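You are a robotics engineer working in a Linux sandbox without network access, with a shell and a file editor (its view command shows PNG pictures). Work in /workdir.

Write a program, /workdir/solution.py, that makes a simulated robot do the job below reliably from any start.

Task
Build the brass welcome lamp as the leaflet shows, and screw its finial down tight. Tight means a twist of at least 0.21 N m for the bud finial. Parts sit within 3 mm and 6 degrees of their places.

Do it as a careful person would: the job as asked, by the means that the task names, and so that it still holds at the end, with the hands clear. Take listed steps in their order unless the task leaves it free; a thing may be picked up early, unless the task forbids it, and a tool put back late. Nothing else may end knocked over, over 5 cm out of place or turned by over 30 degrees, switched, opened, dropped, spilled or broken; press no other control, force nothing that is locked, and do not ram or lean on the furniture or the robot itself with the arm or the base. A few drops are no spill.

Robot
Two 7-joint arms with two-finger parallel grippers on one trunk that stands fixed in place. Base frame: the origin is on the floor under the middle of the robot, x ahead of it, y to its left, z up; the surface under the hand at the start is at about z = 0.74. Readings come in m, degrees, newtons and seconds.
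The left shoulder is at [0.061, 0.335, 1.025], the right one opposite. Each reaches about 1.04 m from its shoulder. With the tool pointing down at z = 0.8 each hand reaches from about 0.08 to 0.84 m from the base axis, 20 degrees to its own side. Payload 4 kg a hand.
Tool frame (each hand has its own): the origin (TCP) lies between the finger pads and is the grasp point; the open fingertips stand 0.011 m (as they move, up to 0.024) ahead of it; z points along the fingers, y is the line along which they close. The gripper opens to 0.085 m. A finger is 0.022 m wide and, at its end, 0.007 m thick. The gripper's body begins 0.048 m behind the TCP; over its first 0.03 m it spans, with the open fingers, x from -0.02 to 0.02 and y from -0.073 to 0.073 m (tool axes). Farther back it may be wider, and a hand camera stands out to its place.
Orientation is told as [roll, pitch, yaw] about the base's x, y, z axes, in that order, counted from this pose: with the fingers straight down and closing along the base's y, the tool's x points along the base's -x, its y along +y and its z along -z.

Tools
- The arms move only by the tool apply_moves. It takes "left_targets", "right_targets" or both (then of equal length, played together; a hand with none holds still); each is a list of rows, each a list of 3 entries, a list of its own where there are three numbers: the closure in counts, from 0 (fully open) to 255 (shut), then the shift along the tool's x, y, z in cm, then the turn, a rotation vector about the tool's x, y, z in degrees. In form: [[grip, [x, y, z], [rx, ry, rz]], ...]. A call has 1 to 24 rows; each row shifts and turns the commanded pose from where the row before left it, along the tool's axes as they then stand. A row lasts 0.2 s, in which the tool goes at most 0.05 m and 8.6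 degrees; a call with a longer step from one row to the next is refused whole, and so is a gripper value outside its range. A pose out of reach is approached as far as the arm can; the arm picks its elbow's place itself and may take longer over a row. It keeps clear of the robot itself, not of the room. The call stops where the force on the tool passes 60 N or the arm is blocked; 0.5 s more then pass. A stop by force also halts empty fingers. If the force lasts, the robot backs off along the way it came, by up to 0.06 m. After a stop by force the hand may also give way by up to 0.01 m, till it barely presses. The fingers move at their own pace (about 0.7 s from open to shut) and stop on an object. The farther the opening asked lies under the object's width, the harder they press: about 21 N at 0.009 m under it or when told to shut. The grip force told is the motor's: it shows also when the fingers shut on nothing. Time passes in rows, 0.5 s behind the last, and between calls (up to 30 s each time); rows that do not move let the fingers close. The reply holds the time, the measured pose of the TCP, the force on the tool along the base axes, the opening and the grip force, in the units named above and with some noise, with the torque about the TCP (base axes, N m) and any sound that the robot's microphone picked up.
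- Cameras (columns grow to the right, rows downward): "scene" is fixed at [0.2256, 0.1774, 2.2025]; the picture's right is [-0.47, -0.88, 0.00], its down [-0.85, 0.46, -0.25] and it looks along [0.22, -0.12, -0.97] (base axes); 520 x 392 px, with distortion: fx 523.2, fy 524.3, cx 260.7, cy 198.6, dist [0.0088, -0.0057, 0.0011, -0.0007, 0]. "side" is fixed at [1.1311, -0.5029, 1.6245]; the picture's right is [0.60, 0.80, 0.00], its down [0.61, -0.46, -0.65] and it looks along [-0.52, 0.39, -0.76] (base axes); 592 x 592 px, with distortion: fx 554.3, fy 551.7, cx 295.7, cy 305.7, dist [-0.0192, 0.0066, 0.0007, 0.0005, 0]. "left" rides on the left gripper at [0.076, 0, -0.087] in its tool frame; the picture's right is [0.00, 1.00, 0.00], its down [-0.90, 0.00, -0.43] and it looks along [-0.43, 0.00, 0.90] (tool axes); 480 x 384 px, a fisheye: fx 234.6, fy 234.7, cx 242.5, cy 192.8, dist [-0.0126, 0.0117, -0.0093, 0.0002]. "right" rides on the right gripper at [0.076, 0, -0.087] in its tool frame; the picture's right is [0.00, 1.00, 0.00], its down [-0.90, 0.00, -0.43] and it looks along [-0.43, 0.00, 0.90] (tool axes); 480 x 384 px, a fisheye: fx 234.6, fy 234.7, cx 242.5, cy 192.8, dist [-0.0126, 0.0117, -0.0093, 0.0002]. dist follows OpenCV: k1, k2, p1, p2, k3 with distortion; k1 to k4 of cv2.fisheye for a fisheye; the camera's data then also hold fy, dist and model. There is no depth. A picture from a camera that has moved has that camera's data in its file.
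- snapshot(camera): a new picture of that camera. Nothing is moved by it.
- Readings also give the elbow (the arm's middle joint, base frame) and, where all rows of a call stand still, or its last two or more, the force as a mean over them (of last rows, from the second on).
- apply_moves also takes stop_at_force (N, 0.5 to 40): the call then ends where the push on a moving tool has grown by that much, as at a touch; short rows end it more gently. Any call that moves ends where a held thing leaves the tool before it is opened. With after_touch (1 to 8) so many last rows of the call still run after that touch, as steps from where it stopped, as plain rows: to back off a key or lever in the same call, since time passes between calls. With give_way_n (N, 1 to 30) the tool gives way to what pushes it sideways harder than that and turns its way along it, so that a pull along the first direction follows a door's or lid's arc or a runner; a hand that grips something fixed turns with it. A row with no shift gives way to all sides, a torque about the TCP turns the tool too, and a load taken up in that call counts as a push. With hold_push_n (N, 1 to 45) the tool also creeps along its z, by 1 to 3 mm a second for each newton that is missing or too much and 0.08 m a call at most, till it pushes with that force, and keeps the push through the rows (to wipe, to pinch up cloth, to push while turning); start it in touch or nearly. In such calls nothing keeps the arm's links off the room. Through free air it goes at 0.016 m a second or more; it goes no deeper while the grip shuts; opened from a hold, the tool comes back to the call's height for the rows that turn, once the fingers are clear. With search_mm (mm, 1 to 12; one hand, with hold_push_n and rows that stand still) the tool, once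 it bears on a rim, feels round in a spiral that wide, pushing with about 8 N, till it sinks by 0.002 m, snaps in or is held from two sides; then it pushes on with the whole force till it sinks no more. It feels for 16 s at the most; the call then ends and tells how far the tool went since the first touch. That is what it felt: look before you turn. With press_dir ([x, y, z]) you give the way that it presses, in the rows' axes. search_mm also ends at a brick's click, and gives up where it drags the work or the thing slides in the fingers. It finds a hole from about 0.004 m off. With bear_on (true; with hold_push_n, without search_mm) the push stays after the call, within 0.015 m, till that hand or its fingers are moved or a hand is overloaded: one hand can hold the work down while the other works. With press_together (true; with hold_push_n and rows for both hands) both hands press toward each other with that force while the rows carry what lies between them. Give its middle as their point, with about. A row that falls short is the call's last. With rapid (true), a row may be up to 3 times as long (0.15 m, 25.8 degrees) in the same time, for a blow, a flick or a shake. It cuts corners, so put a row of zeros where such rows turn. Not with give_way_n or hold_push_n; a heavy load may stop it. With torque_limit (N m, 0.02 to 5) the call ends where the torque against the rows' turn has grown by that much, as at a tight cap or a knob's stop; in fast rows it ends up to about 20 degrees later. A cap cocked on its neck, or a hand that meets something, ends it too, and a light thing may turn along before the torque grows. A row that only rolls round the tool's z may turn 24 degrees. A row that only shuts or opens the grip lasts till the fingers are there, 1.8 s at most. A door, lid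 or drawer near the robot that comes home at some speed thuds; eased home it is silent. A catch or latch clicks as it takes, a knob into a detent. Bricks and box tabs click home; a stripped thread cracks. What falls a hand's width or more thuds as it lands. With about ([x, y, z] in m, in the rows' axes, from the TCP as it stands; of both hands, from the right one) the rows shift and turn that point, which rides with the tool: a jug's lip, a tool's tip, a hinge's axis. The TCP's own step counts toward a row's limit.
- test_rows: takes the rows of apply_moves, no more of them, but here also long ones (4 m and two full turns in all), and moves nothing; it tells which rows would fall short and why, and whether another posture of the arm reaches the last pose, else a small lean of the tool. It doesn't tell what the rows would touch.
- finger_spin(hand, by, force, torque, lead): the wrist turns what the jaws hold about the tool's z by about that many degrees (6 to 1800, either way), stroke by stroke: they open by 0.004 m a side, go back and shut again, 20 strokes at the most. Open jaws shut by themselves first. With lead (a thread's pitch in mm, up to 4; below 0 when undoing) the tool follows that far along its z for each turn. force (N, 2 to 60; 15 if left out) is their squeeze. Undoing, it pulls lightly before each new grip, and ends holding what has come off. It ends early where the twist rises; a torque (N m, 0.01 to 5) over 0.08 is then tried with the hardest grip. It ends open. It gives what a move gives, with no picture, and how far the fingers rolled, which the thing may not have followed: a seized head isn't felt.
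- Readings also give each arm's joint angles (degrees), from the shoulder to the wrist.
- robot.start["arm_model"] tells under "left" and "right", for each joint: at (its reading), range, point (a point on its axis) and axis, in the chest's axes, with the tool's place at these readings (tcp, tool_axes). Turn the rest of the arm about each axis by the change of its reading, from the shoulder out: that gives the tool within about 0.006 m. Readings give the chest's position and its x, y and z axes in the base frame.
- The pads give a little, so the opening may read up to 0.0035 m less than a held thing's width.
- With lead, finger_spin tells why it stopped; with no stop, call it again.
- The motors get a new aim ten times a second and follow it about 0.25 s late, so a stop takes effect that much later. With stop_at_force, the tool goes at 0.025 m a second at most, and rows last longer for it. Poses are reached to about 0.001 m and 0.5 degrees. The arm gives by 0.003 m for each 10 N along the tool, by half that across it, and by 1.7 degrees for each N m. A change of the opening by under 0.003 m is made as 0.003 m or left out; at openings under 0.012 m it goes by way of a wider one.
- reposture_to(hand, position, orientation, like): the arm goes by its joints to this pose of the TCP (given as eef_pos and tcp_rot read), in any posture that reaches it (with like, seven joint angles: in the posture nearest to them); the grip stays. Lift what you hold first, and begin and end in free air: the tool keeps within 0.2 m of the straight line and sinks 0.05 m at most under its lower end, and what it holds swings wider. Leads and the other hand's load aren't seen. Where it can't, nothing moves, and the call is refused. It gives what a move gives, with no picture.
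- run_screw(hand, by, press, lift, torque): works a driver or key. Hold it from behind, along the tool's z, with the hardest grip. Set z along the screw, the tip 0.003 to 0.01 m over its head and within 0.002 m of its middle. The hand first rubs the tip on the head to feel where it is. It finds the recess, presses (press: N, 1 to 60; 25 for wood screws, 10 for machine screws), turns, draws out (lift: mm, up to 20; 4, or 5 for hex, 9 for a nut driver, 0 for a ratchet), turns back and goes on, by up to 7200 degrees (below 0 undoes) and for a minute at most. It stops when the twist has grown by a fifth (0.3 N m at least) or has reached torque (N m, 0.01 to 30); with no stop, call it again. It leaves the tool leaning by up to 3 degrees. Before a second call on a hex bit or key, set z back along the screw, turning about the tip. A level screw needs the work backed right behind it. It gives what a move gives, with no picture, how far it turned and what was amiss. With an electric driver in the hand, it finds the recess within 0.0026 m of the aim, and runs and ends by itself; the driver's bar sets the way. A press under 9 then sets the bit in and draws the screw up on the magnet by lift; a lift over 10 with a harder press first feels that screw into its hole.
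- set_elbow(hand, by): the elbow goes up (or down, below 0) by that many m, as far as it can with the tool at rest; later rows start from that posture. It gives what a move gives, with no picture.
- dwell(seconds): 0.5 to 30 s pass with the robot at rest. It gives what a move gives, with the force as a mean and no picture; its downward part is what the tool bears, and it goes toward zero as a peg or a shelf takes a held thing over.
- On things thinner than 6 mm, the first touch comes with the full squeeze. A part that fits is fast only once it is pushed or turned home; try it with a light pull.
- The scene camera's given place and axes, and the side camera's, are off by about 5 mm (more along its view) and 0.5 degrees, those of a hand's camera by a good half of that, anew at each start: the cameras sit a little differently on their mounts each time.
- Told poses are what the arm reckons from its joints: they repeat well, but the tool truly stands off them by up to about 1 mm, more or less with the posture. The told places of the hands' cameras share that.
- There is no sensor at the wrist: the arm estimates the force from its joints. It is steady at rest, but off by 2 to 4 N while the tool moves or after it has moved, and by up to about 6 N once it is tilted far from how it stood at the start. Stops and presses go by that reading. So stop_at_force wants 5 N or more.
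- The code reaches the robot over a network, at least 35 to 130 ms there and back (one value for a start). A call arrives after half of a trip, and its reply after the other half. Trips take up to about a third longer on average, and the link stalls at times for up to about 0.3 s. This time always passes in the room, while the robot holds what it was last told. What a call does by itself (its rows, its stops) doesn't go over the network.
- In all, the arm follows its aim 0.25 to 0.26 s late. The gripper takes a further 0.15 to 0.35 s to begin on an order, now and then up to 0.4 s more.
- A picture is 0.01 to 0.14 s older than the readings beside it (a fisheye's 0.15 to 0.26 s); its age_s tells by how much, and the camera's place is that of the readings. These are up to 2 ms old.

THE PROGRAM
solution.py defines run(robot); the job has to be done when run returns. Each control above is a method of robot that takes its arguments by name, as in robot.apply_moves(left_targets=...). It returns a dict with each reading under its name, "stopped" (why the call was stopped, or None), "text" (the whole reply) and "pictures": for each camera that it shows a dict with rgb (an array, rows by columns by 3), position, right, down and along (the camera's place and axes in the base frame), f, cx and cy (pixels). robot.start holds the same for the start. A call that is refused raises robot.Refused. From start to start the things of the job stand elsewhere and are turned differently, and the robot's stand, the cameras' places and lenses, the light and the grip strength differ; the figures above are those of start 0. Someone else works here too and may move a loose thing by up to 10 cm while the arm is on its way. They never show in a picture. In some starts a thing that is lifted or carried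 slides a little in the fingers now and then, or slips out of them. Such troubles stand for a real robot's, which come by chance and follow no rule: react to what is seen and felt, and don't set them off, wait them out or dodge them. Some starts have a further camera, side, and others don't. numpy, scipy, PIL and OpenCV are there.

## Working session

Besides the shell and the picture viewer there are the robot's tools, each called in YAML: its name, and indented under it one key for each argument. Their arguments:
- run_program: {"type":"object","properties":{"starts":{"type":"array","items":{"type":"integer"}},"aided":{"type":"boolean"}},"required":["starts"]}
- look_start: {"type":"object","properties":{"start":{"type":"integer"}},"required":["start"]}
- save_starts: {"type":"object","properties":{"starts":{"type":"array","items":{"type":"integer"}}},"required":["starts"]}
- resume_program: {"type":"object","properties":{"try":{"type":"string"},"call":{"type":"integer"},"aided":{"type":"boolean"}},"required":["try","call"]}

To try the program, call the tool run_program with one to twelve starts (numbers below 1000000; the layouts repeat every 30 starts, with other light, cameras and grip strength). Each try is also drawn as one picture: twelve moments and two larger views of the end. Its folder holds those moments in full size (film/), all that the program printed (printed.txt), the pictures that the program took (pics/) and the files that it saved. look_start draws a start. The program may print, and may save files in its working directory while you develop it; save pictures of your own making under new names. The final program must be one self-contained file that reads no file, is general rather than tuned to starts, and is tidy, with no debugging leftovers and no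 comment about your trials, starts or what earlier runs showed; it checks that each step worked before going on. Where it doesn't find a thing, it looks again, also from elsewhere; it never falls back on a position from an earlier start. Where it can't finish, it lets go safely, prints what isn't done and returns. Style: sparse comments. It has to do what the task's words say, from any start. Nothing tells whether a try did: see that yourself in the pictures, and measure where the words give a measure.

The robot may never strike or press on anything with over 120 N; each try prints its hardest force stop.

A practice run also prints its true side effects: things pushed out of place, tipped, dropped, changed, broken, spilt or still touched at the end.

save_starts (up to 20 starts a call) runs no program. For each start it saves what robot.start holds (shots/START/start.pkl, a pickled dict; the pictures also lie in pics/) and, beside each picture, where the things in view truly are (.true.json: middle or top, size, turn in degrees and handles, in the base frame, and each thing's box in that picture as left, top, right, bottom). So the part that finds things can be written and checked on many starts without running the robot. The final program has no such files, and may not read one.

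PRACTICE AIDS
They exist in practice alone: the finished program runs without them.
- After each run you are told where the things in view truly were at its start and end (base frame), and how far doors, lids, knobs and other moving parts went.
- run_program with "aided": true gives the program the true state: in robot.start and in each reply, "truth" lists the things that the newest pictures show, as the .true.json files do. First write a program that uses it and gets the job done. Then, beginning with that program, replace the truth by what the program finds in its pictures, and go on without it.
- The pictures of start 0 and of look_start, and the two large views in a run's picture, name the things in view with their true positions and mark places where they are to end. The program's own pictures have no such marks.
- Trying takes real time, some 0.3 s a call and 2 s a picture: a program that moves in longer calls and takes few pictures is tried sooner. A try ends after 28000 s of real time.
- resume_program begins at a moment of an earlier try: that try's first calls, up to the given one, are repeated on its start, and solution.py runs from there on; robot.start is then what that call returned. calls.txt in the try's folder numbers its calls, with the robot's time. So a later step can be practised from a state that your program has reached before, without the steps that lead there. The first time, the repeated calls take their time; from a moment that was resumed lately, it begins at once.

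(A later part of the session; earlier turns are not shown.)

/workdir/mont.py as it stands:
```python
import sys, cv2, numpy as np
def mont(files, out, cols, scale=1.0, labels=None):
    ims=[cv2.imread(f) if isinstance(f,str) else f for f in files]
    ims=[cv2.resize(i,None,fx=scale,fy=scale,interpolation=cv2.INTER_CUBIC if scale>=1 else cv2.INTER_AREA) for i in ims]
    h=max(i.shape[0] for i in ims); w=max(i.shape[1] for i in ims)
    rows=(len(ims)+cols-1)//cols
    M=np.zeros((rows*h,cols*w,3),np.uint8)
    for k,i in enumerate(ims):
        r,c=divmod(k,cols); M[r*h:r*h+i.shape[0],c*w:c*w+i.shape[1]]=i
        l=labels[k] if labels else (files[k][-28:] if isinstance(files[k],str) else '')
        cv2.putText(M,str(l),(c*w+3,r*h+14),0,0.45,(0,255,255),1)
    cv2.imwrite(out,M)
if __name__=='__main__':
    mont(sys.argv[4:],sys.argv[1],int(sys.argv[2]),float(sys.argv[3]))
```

```bash
cd /workdir; cat src/c_vision.py src/e_hand.py
```

```text
# ---------------------------------------------------------------- the hand's own shape

FULL_OPENING = 85.3


def tip_depth(opening):
    return math.sqrt(57.15 ** 2 - (opening / 2 - 5.35) ** 2) - 32.4


class Gripper:
    """The hand as boxes in the tool frame, each with the room that it should be given."""

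    def __init__(self, opening):
        tip, side = tip_depth(opening), opening / 2
        paired = [((-11, side, tip - 38), (11, side + 7.5, tip), 0),
                  ((-9, side + 3, tip - 38), (9, side + 14, tip - 5), 0),
                  ((-18, side + 2, tip - 52), (18, side + 17, tip - 33), 1),
                  ((-18, 8, -70), (18, side * 0.3 + 62, tip - 44), 1)]
        boxes = paired + [((a, -e, c), (d, -b, f), room) for (a, b, c), (d, e, f), room in paired]
        boxes += [((-20, -45, -100), (20, 45, -48), 2), ((-38, -38, -170), (38, 38, -80), 2),
                  ((-54, -16, -118), (-30, 16, -82), 2), ((-46, -46, -330), (46, 46, -140), 6),
                  ((38, -46, -172), (82, 46, -138), 5), ((38, -16, -140), (99, 16, -92), 3),
                  ((64, -16, -100), (92, 16, -82), 3)]
        self.lows, self.highs, self.room = (np.array(column, float) for column in zip(*boxes))
        self.corners = np.array([list(itertools.product(*zip(*box))) for box in zip(self.lows, self.highs)])
        self.centre, self.radius = np.array([0, 0, -150.0]), 200.0

    def distance(self, points):
        return box_distance(points[..., None, :], self.lows, self.highs).min(-1)

    def skin(self):
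        points = np.concatenate([lattice(low, high, 7.0) for low, high in zip(self.lows, self.highs)])
        return points[self.distance(points) > -0.5]

    def hides(self, points, eye, margin):
        """Which of these tool frame points lie behind the fingers, seen from the eye."""
        reach = 1 / (points - eye + 1e-9)[:, None]
        a, b = (self.lows[:9] - margin - eye) * reach, (self.highs[:9] + margin - eye) * reach
        enters, leaves = np.minimum(a, b).max(-1), np.maximum(a, b).min(-1)
        return ((enters < leaves) & (enters < 1) & (leaves > 0)).any(1)


def gripper(opening, known={}):
    key = round(2 * opening) / 2
    if key not in known:
        known[key] = Gripper(key)
    return known[key]


# ---------------------------------------------------------------- pictures

BRASS_HUE = 0.155


def colour_maps(rgb):
    """How yellow and how red each pixel is, whatever its brightness."""
    smooth = cv2.GaussianBlur(np.asarray(rgb, np.float32), (0, 0), 0.8)
    total = smooth.sum(-1) + 20
    return smooth @ np.float32([-0.24, 1, -0.76]) / total, (smooth[..., 0] - smooth[..., 2]) / total


class Camera:
    """A hand's camera: its place in the tool frame as told and as calibrated, and how it renders colours."""

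    def __init__(self, picture, tool):
        pose = shift(np.array(picture['position']) * 1000)
        left, _, right = np.linalg.svd(np.array([picture['right'], picture['down'], picture['along']]).T)
        pose[:3, :3] = left @ right
        self.told = self.pose = inverse(tool) @ pose
        self.focal = np.array([picture['f'], picture['fy']])
        self.middle = np.array([picture['cx'], picture['cy']])
        self.distortion = np.r_[picture['dist'][::-1], 1]
        self.table_hue, self.saturation = 0.0, 1.0

    def balance(self, pictures):
        """Learns the hues of the table and of brass from pictures that show both."""
        hues = []
        for rgb in pictures:
            hue, red = colour_maps(rgb)
            hues.append(hue[(red > 0.03) & (rgb.mean(-1) > 50)])
        hues = np.concatenate(hues)
        self.table_hue = np.median(hues)
        hues = hues - self.table_hue
        self.saturation = np.median(hues[hues > 0.65 * np.percentile(hues, 99.5)]) / BRASS_HUE


class View:
    """A fisheye picture with the tool's pose, the fingers and what they held when it was taken."""

    def __init__(self, rgb, camera, tool, fingers, held=None):
        self.rgb, self.camera, self.tool, self.fingers, self.held = rgb, camera, tool, fingers, held
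        self.size = np.array(rgb.shape[1::-1])

    def colours(self):
        hue, red = colour_maps(self.rgb)
        return (hue - self.camera.table_hue) / self.camera.saturation, red / self.camera.saturation

    def maps(self):
        """Brightness, yellowness, and how much each pixel looks like brass."""
        rgb = cv2.GaussianBlur(self.rgb.astype(np.float32), (0, 0), 0.55)
        brass = np.clip((self.colours[0] - 0.04) / 0.075, 0, 1)
        return np.dstack([rgb.mean(-1), rgb @ np.float32([-0.36, 1.5, -1.14]), brass]).astype(np.float32)

    @property
    def eye(self):
        return carry(self.tool, self.camera.pose[:3, 3])

    def in_tool_frame(self):
        view = copy.copy(self)
        view.maps, view.tool, view.held = self.maps, np.eye(4), None
        return view

    def project(self, points):
        camera = self.camera
        local = uncarry(self.tool @ camera.pose, points)
        aside = np.hypot(local[..., 0], local[..., 1]) + 1e-9
        angle = np.arctan2(aside, local[..., 2])
        bent = angle * np.polyval(camera.distortion, angle * angle)
        return local[..., :2] * (bent / aside)[..., None] * camera.focal + camera.middle

    def sees(self, points, margin=2.0):
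        pixels = self.project(points)
        shown = ((pixels >= 3) & (pixels <= self.size - 4)).all(-1)
        shown &= length(pixels - self.camera.middle) < 1.02 * self.camera.focal[0]
        eye = self.camera.pose[:3, 3]
        if self.fingers:
            shown[shown] = ~self.fingers.hides(uncarry(self.tool, points[shown]), eye, margin)
        if self.held:
            local = uncarry(self.tool, points[shown])
            shown[shown] = ~self.held.pierced(local, unit(eye - local), -margin)
        return shown


def read(image, pixels, smooth=cv2.INTER_LINEAR):
    return cv2.remap(image, pixels.astype(np.float32), None, smooth, borderMode=cv2.BORDER_REPLICATE)


# ---------------------------------------------------------------- fitting shapes to edges

RESTING = np.array([20, 20, 0.4, 0.2, 0.2, 30])
LOOSE = np.array([20, 20, 8, 15, 15, 30.0])


class Thing:
    """A shape at a pose; spread is how far off its shift and turn may be."""

    def __init__(self, shape, pose, spread=RESTING):
        self.shape, self.pose, self.spread = shape, pose, spread

    @property
    def centre(self):
        return carry(self.pose, self.shape.centre)

    @property
    def stiffness(self):
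        """How firmly a fit holds on to the present pose; a round thing never spins."""
        spin = np.r_[0, 0, 0, self.pose[:3, 2]] * (self.shape.period == 0)
        return np.diag(self.spread ** -2.0) + 100 * np.outer(spin, spin)

    def distance(self, points):
        return self.shape.distance(uncarry(self.pose, points))

    def pierced(self, starts, ways, depth):
        """Which rays get at least that deep into the thing."""
        middle = np.einsum('ni,ni->n', self.centre - starts, ways)
        miss = length(starts + ways * middle[:, None] - self.centre)
        half = np.sqrt(np.maximum((self.shape.radius + 1) ** 2 - miss ** 2, 0))
        at, end = np.maximum(middle - half, 0), middle + half
        hit, going = np.zeros(len(starts), bool), np.flatnonzero(end > at)
        starts, ways = uncarry(self.pose, starts), ways @ self.pose[:3, :3]
        while len(going):
            steps = at[going, None] + 1.1 * np.arange(6)
            gap = self.shape.distance(starts[going, None] + ways[going, None] * steps[..., None])
            hit[going] = gap.min(1) < -depth
            at[going] = steps[:, -1] + np.maximum(gap[:, -1] * 0.8, 1.1)
            going = going[~hit[going] & (at[going] < end[going])]
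        return hit


class Edges:
    """The edges of a thing that one view should show, and where the picture has them."""

    def __init__(self, thing, view, others=(), creases=True, keep=None, most=260):
        self.thing, self.view = thing, view
        shape = thing.shape
        ways = unit(uncarry(thing.pose, view.eye) - shape.points)
        front = np.einsum('nki,ni->nk', shape.faces, ways) > 0
        contour = front[:, 0] != front[:, 1]
        chosen = contour | (creases & shape.sharp & front.all(1))
        if keep is not None:
            chosen &= keep(shape.points)
        index = np.flatnonzero(chosen)
        span = length(np.cross(shape.along[index], ways[index]))
        index = index[span > 0.3 * length(shape.along[index])]
        index = index[view.sees(carry(thing.pose, shape.points[index]), 1.5)]
        stride = len(index) // (2 * most) + 1
        index = index[::stride]
        points = carry(thing.pose, shape.points[index])
        ways = unit(view.eye - points)
        across = unit(np.cross(shape.along[index] @ thing.pose[:3, :3].T, ways))
        outward = shape.faces[index].sum(1) @ thing.pose[:3, :3].T
        across *= np.where(np.einsum('ni,ni->n', across, outward) < 0, -1, 1)[:, None]
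        shown = ~thing.pierced(points + 1.5 * ways + 0.15 * unit(outward), ways, 0.2)
        for other in others:
            if other is not thing:
                shown &= ~other.pierced(points + 3 * ways, ways, -0.6)
        self.index, points, ways, across = index[shown], points[shown], ways[shown], across[shown]
        self.across = across @ thing.pose[:3, :3]
        self.outer = (contour & shape.brass)[self.index] & ~thing.pierced(points + 1.2 * across, -ways, 0.0)
        pixels = length(np.cross(shape.along[self.index] @ thing.pose[:3, :3].T, ways)) * stride
        self.span = np.minimum(pixels * view.camera.focal[0] / length(view.eye - points), 4.0)

    def measure(self, reach, by_colour=False):
        """Sets the offset in pixels of each edge, its weight, and the pixels per mm across it."""
        pose, view = self.thing.pose, self.view
        self.points = carry(pose, self.thing.shape.points[self.index])
        across = self.across @ pose[:3, :3].T
        self.pixels = view.project(self.points)
        tangent = unit(view.project(self.points + 0.1 * self.thing.shape.along[self.index] @ pose[:3, :3].T)
                       - self.pixels)
        self.normal = np.stack([tangent[:, 1], -tangent[:, 0]], 1)
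        gain = np.einsum('ni,ni->n', view.project(self.points + 0.1 * across) - self.pixels, self.normal) / 0.1
        self.normal *= np.sign(gain)[:, None]
        self.gain = across * np.abs(gain)[:, None]
        self.offset, found = find_edges(view.maps, self.pixels, self.normal, reach, self.outer, by_colour)
        self.weight = self.span * found * (self.outer if by_colour else np.where(self.outer, 1.0, 0.6))

    def slopes(self, pivot):
        return np.hstack([self.gain, np.cross(self.points - pivot, self.gain) * math.radians(1)])

    def robust_weight(self, offset, scale):
        """Weights that ignore stray matches; a whole view is never trusted beyond about 0.3 pixels."""
        weight = self.weight * np.maximum(1 - (offset / scale) ** 2, 0) ** 2
        return weight * 25 / (25 + self.span.sum())


def find_edges(maps, pixels, normals, reach, outer, by_colour):
    if not len(pixels):
        return np.zeros(0), np.zeros(0)
    steps = np.arange(-math.ceil(2 * reach) - 2, math.ceil(2 * reach) + 3) * 0.5
    profile = read(maps, pixels[:, None] + normals[:, None] * steps[:, None], cv2.INTER_CUBIC)
    slope, steps = profile[:, 2:] - profile[:, :-2], steps[1:-1]
    if by_colour:
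        response = np.maximum(-slope[..., 2], 0) * 40
    else:
        response = np.hypot(slope[..., 0], slope[..., 1])
        response *= np.where(outer[:, None] & (slope[..., 2] > 0.08), 0.3, 1)
    inner = response[:, 1:-1]
    peak = (inner >= response[:, :-2]) & (inner > response[:, 2:])
    best = (np.sqrt(inner) * peak * np.exp(-0.5 * (steps[1:-1] / reach) ** 2)).argmax(1)
    rows = np.arange(len(pixels))
    before, top, after = (response[rows, best + k] for k in range(3))
    offset = steps[best + 1] + 0.25 * (before - after) / np.minimum(before - 2 * top + after, -1e-6)
    found = peak[rows, best] * np.clip((top - 2.5) / 6, 0, 1)
    return np.where(found > 0, offset, 0), found


def align(thing, edges, reach, prior, by_colour=False):
    """One robust least squares step of the thing's pose toward the edges found."""
    for part in edges:
        part.measure(reach, by_colour)
    pivot = thing.centre
    slopes = [part.slopes(pivot) for part in edges]
    pull = step_between(thing.pose, prior, thing.shape.centre)
    step = np.zeros(6)
    for scale in np.array([2.0, 1.3, 0.9, 0.7]) * reach:
        matrix, vector = thing.stiffness, thing.stiffness @ pull
        for part, slope in zip(edges, slopes):
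            weight = part.robust_weight(part.offset - slope @ step, max(scale, 1.0))
            matrix, vector = matrix + (slope.T * weight) @ slope, vector + (slope.T * weight) @ part.offset
        step = np.linalg.solve(matrix, vector)
    thing.pose = nudged(thing.pose, step, pivot)
    thing.doubt = np.sqrt(np.diag(np.linalg.inv(matrix)))  #DEV


def agreement(edges, tolerance, by_colour=False):
    """The share of the expected edges that the pictures show in the right place."""
    hits = expected = 0.0
    for part in edges:
        part.measure(2 * tolerance, by_colour)
        hits += part.weight @ np.exp(-0.5 * (part.offset / tolerance) ** 2)
        expected += part.span @ (part.outer if by_colour else np.where(part.outer, 1.0, 0.6))
    return hits / (expected + 10)


def fit(thing, views, others=(), coarse=(), fine=(2.5, 1.5, 1.5), keep=None):
    """Moves the thing onto its edges, first by colour alone, and tells how well they agree."""
    prior = thing.pose
    for reaches, by_colour in ((coarse, True), (fine, False)):
        for count, reach in enumerate(reaches):
            if count % 2 == 0:
                edges = [Edges(thing, view, others, not by_colour, keep) for view in views]
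            align(thing, edges, reach, prior, by_colour)
    return agreement(edges, 0.8, not fine)


# ---------------------------------------------------------------- moving a hand

DOWN = np.diag([-1.0, 1, -1, 1])
UPPER_ARM, FOREARM, WRIST = 420.8, 314.3, 309.5


class Setback(Exception):
    """A step went wrong in a way that a fresh look may mend."""


def tilt_of(tool):
    return angle_between(tool[:3, 2], -Z)


def above(pose, height):
    return shift(height * Z) @ pose


class Hand:
    def __init__(self, robot, name):
        self.robot, self.name, self.readings = robot, name, robot.start
        self.side = 1 if name == 'left' else -1
        self.shoulder = np.array(robot.start['chest position']) * 1000 + [60, 330 * self.side, 0]
        self.home = shift(380, 480 * self.side, 1110) @ turn(Z, 180) @ DOWN
        self.camera = Camera(robot.start['pictures'][name], self.pose)
        self.asked, self.held = self.opening, None

    def reading(self, name):
        return self.readings[f'{self.name}_{name}']

    @property
    def pose(self):
        roll, pitch, yaw = self.reading('tcp_rot')
        return shift(np.array(self.reading('eef_pos')) * 1000) @ turn(Z, yaw) @ turn(Y, pitch) @ turn(X, roll) @ DOWN

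    @property
    def opening(self):
        return min(self.reading('width') * 1000, FULL_OPENING)

    def posture(self, tool):
        """The joint angles for that pose with the elbow up, or None where the arm should not go."""
        way = tool[:3, 3] - WRIST * tool[:3, 2] - self.shoulder
        span = math.sqrt(way @ way)
        if not 275 < span < 720:
            return None
        azimuth = heading(way)
        lean = math.degrees(math.acos(way[2] / span)
                            - math.acos((UPPER_ARM ** 2 + span ** 2 - FOREARM ** 2) / (2 * UPPER_ARM * span)))
        bend = math.degrees(math.acos((span ** 2 - UPPER_ARM ** 2 - FOREARM ** 2) / (2 * UPPER_ARM * FOREARM)))
        wrist = (turn(Y, -lean - bend) @ turn(Z, -azimuth) @ tool)[:3, :3]
        twist, flex = heading(wrist[:2, 2]), math.degrees(math.acos(min(wrist[2, 2], 1)))
        roll = heading((wrist[2, 0], -wrist[2, 1]))
        if abs(azimuth) < 95 and abs(twist) < 120 and 12 < flex < 110 and abs(roll) < 158:
            return np.array([azimuth, lean, 0, bend, twist, flex, roll])
        return None

    def strain(self, tool):
        """About 0 in the middle of the joints' ranges, 1 and more near their ends."""
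        angles = self.posture(tool)
        if angles is None:
            return math.inf
        return (((angles - [0, 0, 0, 80, 0, 62, 0]) / [90, 120, 1, 56, 115, 48, 145]) ** 4).sum()

    def forearm(self, tool):
        """Points along the forearm, in the tool frame."""
        twist, flex, roll = self.posture(tool)[4:]
        way = (turn(Z, 180 - roll) @ turn(Y, -flex))[:3, 2]
        return -WRIST * Z - np.outer((50, 120, 190), way)

    def call(self, control, **arguments):
        self.readings = getattr(self.robot, control)(**arguments)
        note_call(self, control, arguments)  #DEV
        stopped = self.readings['stopped']
        if stopped and 'left the tool' in stopped:
            raise Setback(f'the {self.name} hand lost what it held')
        return stopped

    def row(self, start, end):
        step = inverse(start) @ end
        count = round(255 * (1 - np.clip(self.asked / FULL_OPENING, 0, 1)))
        return [count, (step[:3, 3] / 10).tolist(), rotation_of(step).tolist()]

    def send(self, poses, **options):
        poses = [self.pose, *poses]
        rows = [self.row(start, end) for start, end in zip(poses, poses[1:])]
        for first in range(0, len(rows), 24):
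            stopped = self.call('apply_moves', **{f'{self.name}_targets': rows[first:first + 24]}, **options)
            if stopped:
                return stopped
        return None

    def follow(self, poses):
        stopped = self.send(poses)
        if stopped or length(self.pose[:3, 3] - poses[-1][:3, 3]) > 10:
            raise Setback(f'the {self.name} hand did not get through: {stopped}')

    def move(self, goal, step=25.0):
        self.follow(between(self.pose, goal, step))

    def settle(self, goal, tolerance=0.35):
        for _ in range(4):
            error = step_between(self.pose, goal, np.zeros(3))
            if length(error[:3]) < tolerance and length(error[3:]) < 0.4:
                break
            self.move(goal, 10.0)

    def feel(self, goal, force, step):
        """Moves till the goal or a touch, and tells whether there was a touch."""
        return bool(self.send(between(self.pose, goal, step), stop_at_force=force))

    def set_opening(self, opening):
        self.asked = opening
        self.send([self.pose])

    def look(self):
        self.send([self.pose])
        rgb = np.asarray(self.robot.snapshot(camera=self.name)['pictures'][self.name]['rgb'])
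        CALLS[0] += 1  #DEV
        view = View(rgb, self.camera, self.pose, gripper(self.opening + 1.5 * bool(self.held)), self.held)
        note_view(view)  #DEV
        return view

    def straighten(self):
        """Brings the arm home in the posture that the plans assume."""
        angles = self.posture(self.home) * [-self.side, 1, 1, 1, self.side, 1, self.side]
        self.call('reposture_to', hand=self.name, position=(self.home[:3, 3] / 1000).tolist(),
                  orientation=[0, 0, 180], like=angles.tolist())

    def as_thing(self):
        return Thing(gripper(self.opening), self.pose)


# ---------------------------------------------------------------- keeping clear

FAR = 14.0


def table_clearance(tool, opening):
    shape = gripper(opening)
    return (carry(tool, shape.corners)[..., 2].min(1) - shape.room).min() - TABLE


class Obstacles:
    def __init__(self, things):
        self.skins = [carry(thing.pose, thing.shape.skin) for thing in things]
        self.centres = np.array([thing.centre for thing in things]).reshape(-1, 3)
        self.radii = np.array([thing.shape.radius for thing in things])

    def clearance(self, hand, tool, opening, held=None):
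        """How far the hand, its forearm and what it holds stay from the things, up to FAR."""
        shape, forearm = gripper(opening), hand.forearm(tool)
        lows, highs = np.r_[shape.lows, forearm - 50], np.r_[shape.highs, forearm + 50]
        room, least = np.r_[shape.room, 5, 5, 5], FAR
        centres = uncarry(tool, self.centres)
        near = box_distance(centres[:, None], lows, highs) - self.radii[:, None] - room < FAR
        for index in np.flatnonzero(near.any(1)):
            boxes, points = near[index], uncarry(tool, self.skins[index])
            points = points[((points > lows[boxes].min(0) - 20) & (points < highs[boxes].max(0) + 20)).all(1)]
            if len(points):
                least = min(least, (box_distance(points[:, None], lows[boxes], highs[boxes]) - room[boxes]).min())
        if held:
            for index in np.flatnonzero(length(centres - held.centre) - self.radii < held.shape.radius + FAR):
                least = min(least, held.distance(uncarry(tool, self.skins[index])).min())
        return least

    def allow(self, hand, poses, margin):
        """Whether the hand can go through these poses without unwinding its wrist or coming too near."""
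        postures = [hand.posture(pose) for pose in poses]
        if any(angles is None for angles in postures) or np.abs(np.diff(postures, axis=0)).max(initial=0) > 60:
            return False
        return all(self.clearance(hand, pose, hand.opening, hand.held) >= margin for pose in poses)


def lifted(hand, tool, level):
    """The pose raised to that level, and drawn toward the shoulder if it is then out of reach."""
    tool = above(tool, max(level - tool[2, 3], 0))
    inward = unit((hand.shoulder - tool[:3, 3]) * [1, 1, 0])
    return next((pose for pose in (shift(inward * far) @ tool for far in range(0, 200, 20))
                 if hand.strain(pose) < 2.2), tool)


def route(hand, goal, obstacles):
    """Poses that lead the hand to the goal: as low and as direct as the things allow."""
    start = hand.pose
    if hand.posture(start) is None or hand.posture(goal) is None:
        return None

    def leg(first, last, margin):
        for winding in (0, 1) if margin > 8 else (0,):
            poses = between(first, last, 25.0 if hand.held else 35.0, winding)
            if obstacles.allow(hand, [first, *poses], margin):
                return poses
        return None

    near_start, near_goal = (min(obstacles.clearance(hand, pose, hand.opening, hand.held) - 1.5, 10)
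                             for pose in (start, goal))
    lowest = max(min(start[2, 3], goal[2, 3]), TABLE + 110)
    detours = [None] + [hand.home @ turn(Z, roll) for roll in (0, -90, 90)]
    for detour in detours:
        for level in sorted({lowest, *(level for level in (930, 990, 1050, 1110) if level > lowest)}):
            stops = [lifted(hand, start, level), lifted(hand, goal, level)]
            if detour is not None:
                stops.insert(1, shift(hand.shoulder[0] + 400, hand.shoulder[1], max(level, 1000)) @ shift(-detour[:3, 3])
                             @ detour)
            stops, poses = [start, *stops, goal], []
            for first, last, margin in zip(stops, stops[1:], [near_start, *[10] * (len(stops) - 3), near_goal]):
                part = leg(first, last, margin)
                if part is None:
                    break
                poses += part
            else:
                return poses
    return None
```

```bash
cd /workdir; cat src/d_survey.py src/f_plan.py src/z_devlog.py build.py dev.py
```

```text
# ---------------------------------------------------------------- calibrating a hand's camera

MOUNT_SPREAD = np.array([4, 4, 4, 0.3, 0.3, 0.3])


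def finger_view(views):
    """One view in the tool frame that shows the open fingers, dark and grey, against the mean of all backgrounds."""
    view = views[0].in_tool_frame()
    ground = np.mean([each.maps[..., 0] * (1 + 8 * each.colours[1]) for each in views], 0)
    view.maps, view.fingers = np.dstack([ground / -60] * 3).astype(np.float32), None
    return view


def calibrate(views, things, reaches):
    """Adjusts the cameras' places on the hands and the things' poses together."""
    cameras = list(dict.fromkeys(view.camera for view in views))
    fingers = Thing(FINGERS, np.eye(4), np.full(6, 0.01))
    finger_views = [finger_view([view for view in views if view.camera is camera]) for camera in cameras]
    things = [*things, fingers]
    bodies = things + cameras
    column = {body: 6 * k + np.arange(6) for k, body in enumerate(bodies)}
    priors = [thing.pose for thing in things] + [camera.told for camera in cameras]
    centres = [thing.shape.centre for thing in things] + [np.zeros(3)] * len(cameras)
    stiffness = block_diag(*(thing.stiffness for thing in things), *[np.diag(MOUNT_SPREAD ** -2.0)] * len(cameras))
    for reach in reaches:
        parts = [Edges(thing, view, things[:-1]) for thing in things[:-1] for view in best_views(thing, views, 7)]
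        parts += [Edges(fingers, view, creases=False, keep=lambda p: p[:, 2] > -22) for view in finger_views]
        blocks = []
        for part in parts:
            part.measure(reach, part.thing is fingers)
            axes, back = part.view.tool[:3, :3], -part.slopes(part.view.eye)
            slope = np.hstack([part.slopes(part.thing.centre), back[:, :3] @ axes, back[:, 3:] @ axes])
            blocks.append((part, slope, np.r_[column[part.thing], column[part.view.camera]]))
        pull = np.concatenate([step_between(body.pose, prior, centre)
                               for body, prior, centre in zip(bodies, priors, centres)])
        step = np.zeros(len(pull))
        for scale in np.array([2.0, 1.3, 0.9, 0.7]) * reach:
            matrix, vector = stiffness.copy(), stiffness @ pull
            for part, slope, index in blocks:
                weight = part.robust_weight(part.offset - slope @ step[index], max(scale, 1.0))
                matrix[np.ix_(index, index)] += (slope.T * weight) @ slope
                vector[index] += (slope.T * weight) @ part.offset
            step = np.linalg.solve(matrix, vector)
        for body, centre in zip(bodies, centres):
            body.pose = nudged(body.pose, step[column[body]], carry(body.pose, centre))


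# ---------------------------------------------------------------- finding the things on the table

CELL = 3.0
GRID = np.stack(np.meshgrid(np.arange(250, 1060, CELL), np.arange(-690, 690, CELL), indexing='ij'), -1)
LEVELS = TABLE + np.arange(3, 48, 4)


def best_views(thing, views, count):
    views = [view for view in views if view.sees(thing.centre[None], 0)[0]]
    return sorted(views, key=lambda view: length(view.eye - thing.centre))[:count]


def is_table(view):
    hue, red = view.colours
    return (red > 0.035) & (hue < 0.03)


def is_paper(view):
    return (view.colours[1] < 0.02) & (view.maps[..., 0] > 70)


def is_wood(view):
    hue, red = view.colours
    return (red > 0.06) & (hue > 0.03) & (hue < 0.095)


def is_brass(view):
    return ndimage.binary_fill_holes(view.colours[0] > 0.09)


def votes(views, columns, levels, tests, blockers=()):
    """How many views see each column, and how many of them pass each test at each level."""
    seen, passed = np.zeros(len(columns)), np.zeros((len(tests), len(columns), len(levels)))
    for view in views:
        index = np.flatnonzero(length(columns - view.eye[:2]) < 1.25 * (view.eye[2] - TABLE))
        for level in {levels[0], levels[-1]}:
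            index = index[view.sees(np.insert(columns[index], 2, level, 1), 3.0)]
        for blocker in blockers:
            points = np.insert(columns[index], 2, levels.mean(), 1)
            index = index[~blocker.pierced(points, unit(view.eye - points), -8.0)]
        points = np.stack([np.insert(columns[index], 2, level, 1) for level in levels], 1)
        u, v = np.clip(view.project(points) + 0.5, 0, view.size - 1).astype(int).transpose(2, 0, 1)
        seen[index] += 1
        for count, test in zip(passed, tests):
            count[index] += test(view)[v, u]
    return seen, passed


def largest(mask):
    labels, count = ndimage.label(mask)
    return labels == 1 + np.argmax(np.bincount(labels.ravel(), minlength=2)[1:]) if count else mask


def find_furniture(views):
    """The table's low and high corner, and the leaflet and the rack on it."""
    columns = GRID.reshape(-1, 2)
    seen, passed = votes(views, columns, TABLE + np.array([2.0, 18.0]), (is_table, is_paper, is_wood, is_brass))
    table, paper, wood, brass = (passed / np.maximum(seen, 2)[:, None]).reshape(4, *GRID.shape[:2], 2)
    top = GRID[largest(ndimage.binary_opening(table[..., 0] > 0.5, iterations=2))]
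    low, high = np.percentile(top, 0.2, 0), np.percentile(top, 99.8, 0)
    inside = ((GRID > low + 15) & (GRID < high - 15)).all(-1)
    things = []
    sheet = largest(ndimage.binary_opening(inside & (paper[..., 0] + brass[..., 0] > 0.7), iterations=2)
                    & ndimage.binary_dilation(paper[..., 0] > 0.7, iterations=3))
    if sheet.sum() * CELL ** 2 > 8000:
        points = GRID[ndimage.binary_fill_holes(sheet)]
        yaws = np.radians(np.arange(-45, 45, 0.5))
        depths = points @ np.array([np.cos(yaws), np.sin(yaws)])
        best = np.argmax((depths < np.percentile(depths, 0.2, 0) + 9).sum(0))
        pose = shift(0, 0, TABLE) @ turn(Z, math.degrees(yaws[best]))
        local = points @ pose[:2, :2]
        front = np.percentile(local[:, 0], 0.2)
        ends = np.percentile(local[local[:, 0] < front + 12, 1], (1, 99))
        things.append(Thing(LEAFLET, pose @ shift(front - 3, ends.mean(), 0)))
    board = largest(ndimage.binary_opening(inside & (wood[..., 1] + brass[..., 1] > 0.7)
                                           & ndimage.binary_closing(wood[..., 1] > 0.5, iterations=5), iterations=2))
    if board.sum() * CELL ** 2 > 8000:
        centre, (first, second), yaw = cv2.minAreaRect(GRID[board].astype(np.float32))
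        racks = [Thing(RACK, shift(*centre, TABLE) @ turn(Z, yaw + 90 * (first > second) + half)) for half in (0, 180)]
        things.append(max(racks, key=lambda rack: fit(rack, best_views(rack, views, 6), fine=(4, 2.5, 1.5))))
    return low, high, things


def footprint(shape, rest, yaw):
    cells = np.round(carry(turn(Z, yaw) @ rest, shape.skin[shape.skin[:, 2] < 50])[:, :2] / CELL).astype(int)
    half = np.abs(cells).max() + 1
    image = np.zeros((2 * half + 1,) * 2, bool)
    image[cells[:, 0] + half, cells[:, 1] + half] = True
    return ndimage.binary_fill_holes(image).astype(np.float32)


def footprints(shape, number, cache={}):
    if (shape, number) not in cache:
        upright = abs(shape.rests[number][2, 2]) > 0.99 and shape is not ARM
        yaws = np.arange(0, shape.period or 1, shape.period / 4 or 1) if upright else np.arange(0, 360, 12)
        cache[shape, number] = [(yaw, footprint(shape, shape.rests[number], yaw)) for yaw in yaws]
    return cache[shape, number]


def guesses(blob, origin, shapes):
    """Shapes and resting poses whose footprints are much like this blob or a good part of it."""
    found, area = [], blob.sum()
    padded = np.pad(blob, 28).astype(np.float32)
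    for shape in shapes:
        for number, rest in enumerate(shape.rests):
            tries = []
            for yaw, image in footprints(shape, number):
                if area > 0.45 * image.sum():
                    _, overlap, _, (j, i) = cv2.minMaxLoc(ndimage.uniform_filter(
                        cv2.matchTemplate(padded, image, cv2.TM_CCORR), 3))
                    place = origin + (np.array([i, j]) + len(image) // 2 - 28) * CELL
                    tries.append((overlap / (area + image.sum() - overlap), yaw, place))
            tries.sort(key=lambda entry: -entry[0])
            if len(tries) > 4:
                tries = tries[:1] + [entry for entry in tries if abs(wrap(entry[1] - tries[0][1])) > 100][:1]
            found += [(score, Thing(shape, shift(*place, TABLE) @ turn(Z, yaw) @ rest)) for score, yaw, place in tries]
    best = max((score for score, _ in found), default=0)
    return [thing for score, thing in sorted(found, key=lambda entry: -entry[0]) if score > 0.6 * best][:14]


def raised(thing, rack):
    """Ways in which a part could lie on or in the rack instead of flat on the table."""
    if rack is None or rack.distance(carry(thing.pose, thing.shape.skin)).min() > -1.5:
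        return [thing]
    options = []
    for pitch in (-16, 0, 14) if thing.shape is ARM else (0,):
        pose = thing.pose
        pose = nudged(pose, np.r_[0, 0, 0, unit(np.cross(Z, pose[:3, 0] + 1e-6 * X)) * pitch], thing.centre)
        points = carry(pose, thing.shape.skin)
        lift = next(up for up in np.arange(TABLE - points[:, 2].min(), 60, 1.5)
                    if rack.distance(points + up * Z).min() > -1.5)
        options.append(Thing(thing.shape, shift(lift * Z) @ pose, LOOSE))
    return options


def find_parts(views, low, high, furniture, wanted, blockers=()):
    """The loose parts that these views show; wanted tells how many of each shape there can be."""
    region = ((GRID > low - 10) & (GRID < high + 10)).all(-1)
    for thing in (*furniture, *blockers):
        if thing.shape is not RACK:
            region &= thing.distance(np.insert(GRID, 2, TABLE + 3, -1)) > 3
    seen, (brass, table) = votes(views, GRID[region], LEVELS, (is_brass, is_table), blockers)
    solid = (seen[:, None] >= 2) & (brass >= 0.7 * seen[:, None]) & (table <= 0.15 * seen[:, None])
    mask = np.zeros(GRID.shape[:2], bool)
    mask[region] = solid.any(1)
    rack = next((thing for thing in furniture if thing.shape is RACK), None)
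    ranked = []
    for _ in range(3):
        labels, _ = ndimage.label(ndimage.binary_closing(mask, np.ones((2, 2))), np.ones((3, 3)))
        for number, box in enumerate(ndimage.find_objects(labels), 1):
            blob = labels[box] == number
            if blob.sum() * CELL ** 2 < 220:
                continue
            options = [option for thing in guesses(ndimage.binary_fill_holes(blob), GRID[box][0, 0], wanted)
                       for option in raised(thing, rack)]
            near = best_views(options[0], views, 6) if options else []
            scored = [(rough_fit(thing, near, furniture), thing) for thing in options if len(near) > 1]
            scored = sorted((entry for entry in scored if entry[0] > 0.35), key=lambda entry: -entry[0])
            if scored:
                ranked.append(scored)
                blob = under(scored[0][1], GRID[box])
            mask[box] &= ~blob
    return share_out(ranked, wanted)


def rough_fit(thing, views, others):
    """How likely the thing is what the views show: by its outline, the way it lies and, for a cup, its wick."""
    score = fit(thing, views, [other for other in others if other.shape is RACK], coarse=(5, 3, 2), fine=())
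    upright = thing.pose[2, 2] > 0.9
    if thing.shape is CUP and upright:
        wick = [read(view.maps, view.project(carry(thing.pose, [[19 * Z]])))[0, 0] for view in views[:3]]
        score *= 1.3 if np.median([brass < 0.6 and light > 60 for light, _, brass in wick]) else 0.75
    return score * (1.0 if thing.shape is ARM or (thing.shape is FINIAL) != upright else 0.88)


def under(thing, columns):
    levels = np.arange(TABLE, TABLE + 60, 3.0)
    return np.min([thing.distance(np.insert(columns, 2, level, -1)) for level in levels], 0) < 7


def share_out(ranked, wanted):
    """Gives each blob its best fitting shape, the surest first, within the numbers in the kit."""
    left, parts, taken = dict(wanted), [], set()
    for score, blob, thing in sorted(((score, blob, thing) for blob, scored in enumerate(ranked)
                                      for score, thing in scored), key=lambda entry: -entry[0]):
        clear = all(length(thing.centre - part.centre) > 12 for part in parts)
        if blob not in taken and left[thing.shape] and clear and score > 0.8 * ranked[blob][0][0]:
            taken.add(blob)
            left[thing.shape] -= 1
            thing.score = score
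            parts.append(thing)
    return parts


# ---------------------------------------------------------------- grips and plans

Grip = collections.namedtuple('Grip', 'pose width opening cost')
Plan = collections.namedtuple('Plan', 'hand part grip way')
SPINS = [turn(Z, angle) for angle in range(0, 360, 15)]
PITCHES = (0, 20, -20, -32, -40, 45, -45)
HOVER = 60.0
STEEPEST = 53.0


def pinches(width, point, depth, pitches=PITCHES, corner=False, spare=14.0, frame=np.eye(4), cost=0.0):
    """Grips that put the point that far behind the fingertips, or with corner near the pads' lowest corner."""
    grips = []
    for pitch in pitches:
        on_pad = -9 * corner * np.clip(pitch / 25, -1, 1), 0, tip_depth(width) - depth
        pose = frame @ shift(point) @ turn(Y, pitch) @ DOWN @ inverse(shift(on_pad))
        grips.append(Grip(pose, width, min(width + spare, FULL_OPENING), cost + (wrap(pitch, 90 if abs(pitch) > 70 else 360) / 55) ** 2))
    return grips


def all_round(*families):
    return [grip._replace(pose=spin @ grip.pose) for grips in families for grip in grips for spin in SPINS]


def either_way(*families):
    return [grip._replace(pose=grip.pose @ turn(Z, roll)) for grips in families for grip in grips for roll in (0, 180)]


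UNDERNEATH = turn(X, 180)
SIDEWAYS = (90, -90, 135, -135)
GRIPS = {
    FOOT: all_round(pinches(8, 62 * Z, 12, (-40, -48), spare=28)),
    BELL: all_round(pinches(29.4, 33 * Z, 7)),
    LARGE_DISH: all_round(pinches(26, 9 * Z, 2.5, corner=True)),
    BALL: all_round(pinches(38, 20 * Z, 8)),
    HUB: all_round(pinches(78, 6 * Z, 2.5, corner=True)),
    CAP: all_round(pinches(63, 4.5 * Z, 2.5, corner=True, spare=10)),
    SPOOL: all_round(pinches(28, 43.6 * Z, 7)),
    SMALL_DISH: all_round(pinches(26, 11 * Z, 2.5, corner=True, spare=10)),
    FINIAL: all_round(pinches(32, 17.5 * Z, 7, (0,))),
    CUP: all_round(pinches(38, 21 * Z, 6)),
    ARM: either_way(pinches(ARM_WIDTH, (16, 0, 20), 3, (0, 16, 30), spare=13),
                    pinches(ARM_WIDTH, (25, 0, 27), 7, (-16, 0, 16, 30, 44), spare=13, cost=0.4)),
}
SPARE_GRIPS = {
    BELL: all_round(pinches(45, -5 * Z, 5, (0, 45, -45, 90, -90), frame=UNDERNEATH)),
    BALL: all_round(pinches(38, 20 * Z, 8, (90, -90))),
    SPOOL: all_round(pinches(28, 43.6 * Z, 5, (90, -90))),
    FINIAL: all_round(pinches(32, 17.5 * Z, 7, (42, -42, 47, -47, *SIDEWAYS))),
    CUP: all_round(pinches(38, 21 * Z, 5, (*SIDEWAYS, 180))),
    ARM: either_way(*(pinches(width, point, depth, range(-64, 49, 16), spare=10, cost=0.5) for width, point, depth in (
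        (ARM_WIDTH, (22, 0, 24), 4), (ARM_WIDTH, (36, 0, 28), 5), (22, (PEG_AT, 0, 26), 4)))),
}


class Passage:
    """Rates the straight way on which a hand comes to a pose to grip or to let go."""

    def __init__(self, things, own, distance, margin):
        self.things, self.own = Obstacles(things), Obstacles(own)
        self.distance, self.margin, self.known = distance, margin, {}

    def remembered(self, rate, hand, tool, way, *more):
        key = rate.__name__, hand.name, (tool.round(2) + 0.0).tobytes(), way[2] == 1, *more
            self.known[key] = rate(hand, tool, way, *more)

    def strain(self, hand, tool, way):
        if tilt_of(tool) > STEEPEST:
            return math.inf
        return max(hand.strain(tool), hand.strain(shift(way * self.distance) @ tool))

    def tightness(self, hand, tool, way, width, opening):
        poses = [shift(way * far) @ tool for far in np.linspace(0, self.distance, int(self.distance / 18) + 2)]
        if table_clearance(tool, width) < 0.4 or any(hand.posture(pose) is None for pose in poses):
            return math.inf
        least = self.things.clearance(hand, tool, width)
        for pose in poses:
            if least < self.margin or self.own.clearance(hand, pose, opening) < 0.4:
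                return math.inf
            least = min(least, self.things.clearance(hand, pose, opening))
        return math.inf if least < self.margin else 2 * (1 - least / FAR) ** 3


def cheapest(options):
    """Each option is a choice and the passages that it takes; they are looked at closely only while they can win."""
    rated = [(cost + sum(passage.remembered(passage.strain, *where[:3]) for passage, *where in passages),
              choice, passages) for cost, choice, passages in options]
    least, best = math.inf, None
    for cost, choice, passages in sorted(rated, key=lambda entry: entry[0]):
        if cost >= least:
            break
        for passage, *where in passages:
            if cost < least:
                cost += passage.remembered(passage.tightness, *where)
        if cost < least:
            least, best = cost, choice
    return least, best


def all_grips(shape):
    return GRIPS[shape] + SPARE_GRIPS.get(shape, [])


def ways_to_take(hands, part, grips, passage):
    for hand in hands:
        for grip in grips:
            tool = part.pose @ grip.pose
            for cost, way in ((0.0, Z), (1.5, -tool[:3, 2])):
                if passage.remembered(passage.strain, hand, tool, way) < math.inf:
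                    yield grip.cost + cost, Plan(hand, part, grip, way), [(passage, hand, tool, way, *grip[1:3])]


def ways_to_carry(hands, part, grips, taking, goals, leaving):
    for cost, plan, passages in ways_to_take(hands, part, grips, taking):
        for goal in goals:
            tool = goal @ plan.grip.pose
            if leaving.remembered(leaving.strain, plan.hand, tool, Z) < math.inf:
                yield cost, plan, passages + [(leaving, plan.hand, tool, Z, *plan.grip[1:3])]
#DEVFILE
import pickle, time, sys
LOG = open('log.txt', 'w')
VIEWS, FITS = [], []
np.set_printoptions(precision=1, suppress=True, linewidth=200)
def note(*a):
    print(*a, file=LOG); LOG.flush()
CALLS = [0]
def note_call(hand, control, arguments):
    CALLS[0] += 1
    r = hand.readings; rows = arguments.get(hand.name + '_targets', [])
    opts = {k: v for k, v in arguments.items() if k not in ('hand', 'camera', hand.name + '_targets', 'position', 'orientation', 'like')}
    q = np.array(hand.reading('joint angles')) * [-hand.side, 1, hand.side, 1, hand.side, 1, hand.side]; mine = hand.posture(hand.pose)
    extra = ' | '.join(l for l in r['text'].split('\n') if l.strip() and not l.startswith(('left', 'right', 'chest', 'time', 'truth')) and 'centre' not in l)[:400] if control not in ('snapshot',) else ''
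    note(' .%d' % CALLS[0], hand.name[0], control[:4], len(rows), opts or '', 't%.0f' % r['time'], hand.pose[:3, 3], 'F', np.array(hand.reading('ft_force')), 'w%.1f' % hand.opening, 'q', q.round().astype(int), None if mine is None else mine.round().astype(int), r['stopped'] or '', extra)
def note_view(view):
    view.number = CALLS[0]; VIEWS.append(view)
def note_fit(tag, thing, views, others, score, before, keep=None):
    d = step_between(before, thing.pose, np.zeros(3))
    note('fit', len(FITS), tag, getattr(thing.shape, 'name', ''), 'score %.2f' % score, 'at', thing.pose[:3, 3], 'moved', d, 'doubt', getattr(thing, 'doubt', np.zeros(6))[:3].round(2).tolist())
    FITS.append(dict(tag=tag, shape=thing.shape.name, pose=thing.pose, before=before, spread=thing.spread, score=score, local=bool(np.allclose(views[0].tool, np.eye(4))), views=[v.number for v in views], others=[(o.shape.name, o.pose) for o in others if hasattr(o.shape, 'name')]))
def note_save(job):
    V = {v.number: dict(rgb=v.rgb, hand=[h.name for h in job.hands if h.camera is v.camera][0], tool=v.tool, opening=2 * v.fingers.lows[0, 1], held=v.held and (v.held.shape.name, v.held.pose)) for v in VIEWS}
    for v in V.values(): v['rgb'] = cv2.imencode('.png', v['rgb'])[1]
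    pickle.dump(dict(views=V, fits=FITS, cameras={h.name: vars(h.camera) for h in job.hands}), open('dump.pkl', 'wb'))
import glob,sys,re
final='final' in sys.argv
out=''
for f in sorted(glob.glob('/workdir/src/*.py')):
    s=open(f).read()
    if final:
        if s.startswith('#DEVFILE'): continue
        s=''.join(l for l in s.splitlines(True) if '#DEV' not in l)
    out+=s+('' if s.endswith('\n\n') else '\n')
for extra in sys.argv[1:]:
    if extra.endswith('.py'): out+=open(extra).read()
out=re.sub(r'\n{4,}','\n\n\n',out).rstrip()+'\n'
open('/workdir/solution.py','w').write(out); compile(out,'solution.py','exec'); print(len(out.splitlines()),'lines')
import glob,json,os,sys,time,pickle
import numpy as np, cv2
for f in sorted(glob.glob('/workdir/src/[a-y]*.py')): exec(compile(open(f).read(),f,'exec'),globals())
from mont import mont
np.set_printoptions(precision=2,suppress=True,linewidth=200)
def pic(f):
    p=json.load(open(f.replace('.png','.json'))); p['rgb']=cv2.imread(f)[...,::-1].copy(); return p
def told_mount():
    T=shift(76,0,-87); a=math.radians(25.4); T[:3,:3]=np.array([[0,1,0],[-math.cos(a),0,-math.sin(a)],[-math.sin(a),0,math.cos(a)]]).T; return T
def camera_pose(p):
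    pose = shift(np.array(p['position']) * 1000); l,_,r=np.linalg.svd(np.array([p['right'],p['down'],p['along']]).T); pose[:3,:3]=l@r; return pose
def load_run(run,opening=85.3):
    M={}; V={}
    for f in sorted(glob.glob(f'/workdir/runs/{run}/pics/*.png')):
        n,h=os.path.basename(f)[:-4].split('_')
        if h in ('left','right') and int(n)>0:
            p=pic(f); tool=camera_pose(p)@inverse(told_mount())
            if h not in M: M[h]=Camera(p,tool)
            V[int(n)]=View(p['rgb'],M[h],tool,gripper(opening)); V[int(n)].name=f'{n}{h[0]}'
    for h in M: M[h].balance([v.rgb for v in V.values() if v.camera is M[h]])
    return M,V
def draw(view,things,others=(),zoom=5,box=None,pad=14,keep=None,size=None):
    E=[Edges(t,view,others,keep=keep) for t in things]
    for e in E: e.measure(2)
    px=np.concatenate([e.pixels for e in E]) if E else np.zeros((0,2))
    if box is None:
        if not len(px): return np.zeros((50,50,3),np.uint8)
        box=np.r_[px.min(0)-pad,px.max(0)+pad].astype(int).clip(0,[479,383,479,383])
    if size: zoom=min(size[0]/(box[2]-box[0]),size[1]/(box[3]-box[1]))
    im=view.rgb[box[1]:box[3],box[0]:box[2],::-1]; im=(255*(im/255.*1.15).clip(0,1)**0.85).astype(np.uint8)
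    im=cv2.resize(im,None,fx=zoom,fy=zoom,interpolation=cv2.INTER_CUBIC)
    q=lambda p:tuple(((p-box[:2]+0.5)*zoom-0.5).round().astype(int).tolist())
    for e in E:
        for p,n,o,w,ou in zip(e.pixels,e.normal,e.offset,e.weight,e.outer):
            if w>0: cv2.line(im,q(p),q(p+n*o),(0,0,255),1)
            cv2.circle(im,q(p),1,((255,255,0) if ou else (255,0,0)) if w>0 else (255,0,255),-1)
    return im
```

```bash
cd /workdir; tail -32 runs/014_start1/log.txt | cut -c1-260
```

```text
 .141 l appl 2  t218 [671.3 106.3 831. ] F [ 0.2  1.7 -1.1] w39.5 q [ -3  60   1  63 -45  67 -66] [ -2  60   0  63 -44  67 -66]  
 .142 l appl 11 {'stop_at_force': 8} t220 [673.  105.3 778.7] F [ 1.3  1.2 -0.4] w39.5 q [ -2  64   0  63 -46  64 -62] [ -2  64   0  63 -46  63 -63]  
 .143 l appl 4 {'stop_at_force': 6} t222 [671.6 105.9 772.7] F [ 0.4  1.  -1.2] w39.5 q [ -2  65   0  64 -46  63 -62] [ -2  65   0  63 -46  63 -62]  
 .144 l appl 1  t222 [671.7 106.  772.9] F [ 0.6  1.  -1.2] w39.5 q [ -2  65   0  64 -46  63 -62] [ -2  65   0  63 -46  63 -62]  
fit 13 grasp large dish score 0.75 at [671.4  99.1 740.4] moved [0.  0.1 0.2 0.1 0.  0. ] doubt [0.18, 0.25, 0.19]
 .146 l appl 1  t223 [672.4 105.9 771.5] F [ 0.2  1.4 -1.7] w39.5 q [ -2  65   0  63 -46  64 -62] [ -2  65   0  63 -46  64 -62]  
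 .147 l appl 1  t225 [672.3 106.  772.2] F [ 0.3  1.5 -2.6] w26.0 q [ -2  65   0  63 -46  64 -62] [ -2  65   0  63 -46  64 -62]  
 .148 l appl 8  t227 [672.2 105.6 831.4] F [ 1.4  2.  -5.8] w26.0 q [ -3  60   1  62 -45  68 -66] [ -2  60   0  62 -44  67 -67]  
 .149 l appl 1  t228 [672.4 105.3 831.9] F [ 1.4  1.8 -5.7] w26.0 q [ -3  60   1  62 -45  68 -66] [ -2  60   0  62 -44  68 -67]  
fit 14 check_hold large dish score 0.72 at [15.   0.1 28.3] moved [-0.1  0.2 -0.5  0.2  0.   0.1] doubt [0.34, 0.33, 0.45]
fit 15 check_hold large dish score 0.71 at [15.   0.1 28.6] moved [-0.1  0.3 -0.3  0.1  0.1  0.1] doubt [0.28, 0.33, 0.37]
 .151 l appl 19  t232 [ 570.3  -38.1 1021.8] F [ 0.9  3.  -3.5] w26.0 q [-17  42  -1  62 -40  77 -83] [-17  42   0  62 -41  78 -83]  
 .152 l appl 4  t234 [ 614.   -49.3 1022. ] F [-0.8  3.3 -5.4] w26.0 q [-17  50  -1  47 -40  83 -87] [-17  50   0  47 -40  83 -87]  
 .153 l appl 1  t235 [ 614.   -49.5 1021.7] F [-0.6  3.3 -4.9] w26.0 q [-17  50  -1  47 -40  83 -87] [-17  50   0  47 -40  83 -87]  
 .155 l appl 8  t237 [ 526.2  -27.3 1022.7] F [ 1.6  2.3 -4.9] w26.0 q [-17  36   0  74 -42  73 -79] [-18  36   0  74 -42  73 -79]  
 .156 l appl 1  t238 [ 526.5  -27.1 1021.9] F [ 1.8  2.3 -4.7] w26.0 q [-17  36   0  74 -42  73 -79] [-18  36   0  74 -42  73 -79]  
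 .158 l appl 4  t239 [ 570.2  -37.3 1021.8] F [-0.1  2.1 -5.4] w26.0 q [-17  42   0  62 -41  78 -82] [-17  42   0  62 -41  78 -83]  
 .159 l appl 1  t240 [ 570.   -37.3 1022.2] F [-0.2  2.1 -5.2] w26.0 q [-17  42   0  62 -41  78 -82] [-17  42   0  62 -41  78 -83]  
fit 16 aim foot score 0.78 at [569.  -45.5 740.2] moved [-0.4 -0.3  0.1  0.  -0.   0. ] doubt [0.44, 0.56, 0.3]
fit 17 aim foot score 0.59 at [569.6 -44.2 740.1] moved [ 0.2  1.  -0.   0.   0.  -0. ] doubt [0.26, 0.63, 0.3]
fit 18 check_hold large dish score 0.70 at [14.9  0.1 28.4] moved [-0.1 -0.  -0.2 -0.  -0.2  0. ] doubt [0.19, 0.2, 0.27]
fit 19 check_hold large dish score 0.70 at [14.9  0.1 28.4] moved [-0.1 -0.  -0.2 -0.  -0.1  0. ] doubt [0.18, 0.19, 0.24]
 .161 l appl 3  t242 [ 571.7  -38.  1013.5] F [ 0.6  2.  -4. ] w26.0 q [-17  43   0  62 -41  77 -82] [-17  43   0  62 -42  77 -82]  
 .162 l appl 1  t242 [ 571.   -37.2 1012.9] F [ 0.8  1.4 -2.9] w26.0 q [-17  43   0  63 -41  77 -82] [-17  43   0  63 -42  77 -82]  
 .163 l appl 2  t243 [ 571.7  -38.5 1009.3] F [-0.2  2.3 -3.7] w26.0 q [-17  43   0  62 -41  77 -82] [-17  43   0  62 -41  77 -82]  
 .164 l appl 15 {'stop_at_force': 5} t247 [571.6 -38.1 999.8] F [ 0.7  2.4 -3.2] w26.0 q [-17  44   0  63 -41  76 -81] [-17  44   0  63 -41  76 -81]  
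peck 0 0 off line [ 0.2 -0.5 -7.7]
 .165 l appl 24 {'stop_at_force': 9} t252 [571.2 -38.2 883.6] F [ 0.7 -2.5 -0.5] w26.0 q [-16  51  -2  72 -44  64 -70] [-17  51   0  72 -45  65 -69]  
 .166 l appl 9 {'stop_at_force': 9} t255 [571.3 -37.9 840.4] F [ 0.2 -1.8 -1.4] w26.0 q [-16  55  -3  73 -45  60 -66] [-17  54   0  73 -47  61 -65]  
 .167 l appl 13 {'stop_at_force': 5} t256 [571.2 -37.9 837.8] F [-0.3 -1.4 -3.1] w26.0 q [-16  55  -3  73 -45  60 -66] [-17  55   0  73 -47  61 -65] stopped in row 5 (left hand): the force on the tool changed by as much as was asked; the commanded pose now lie
seated [-0.2 -0.3  3.3]
SETBACK the large dish is stuck
```

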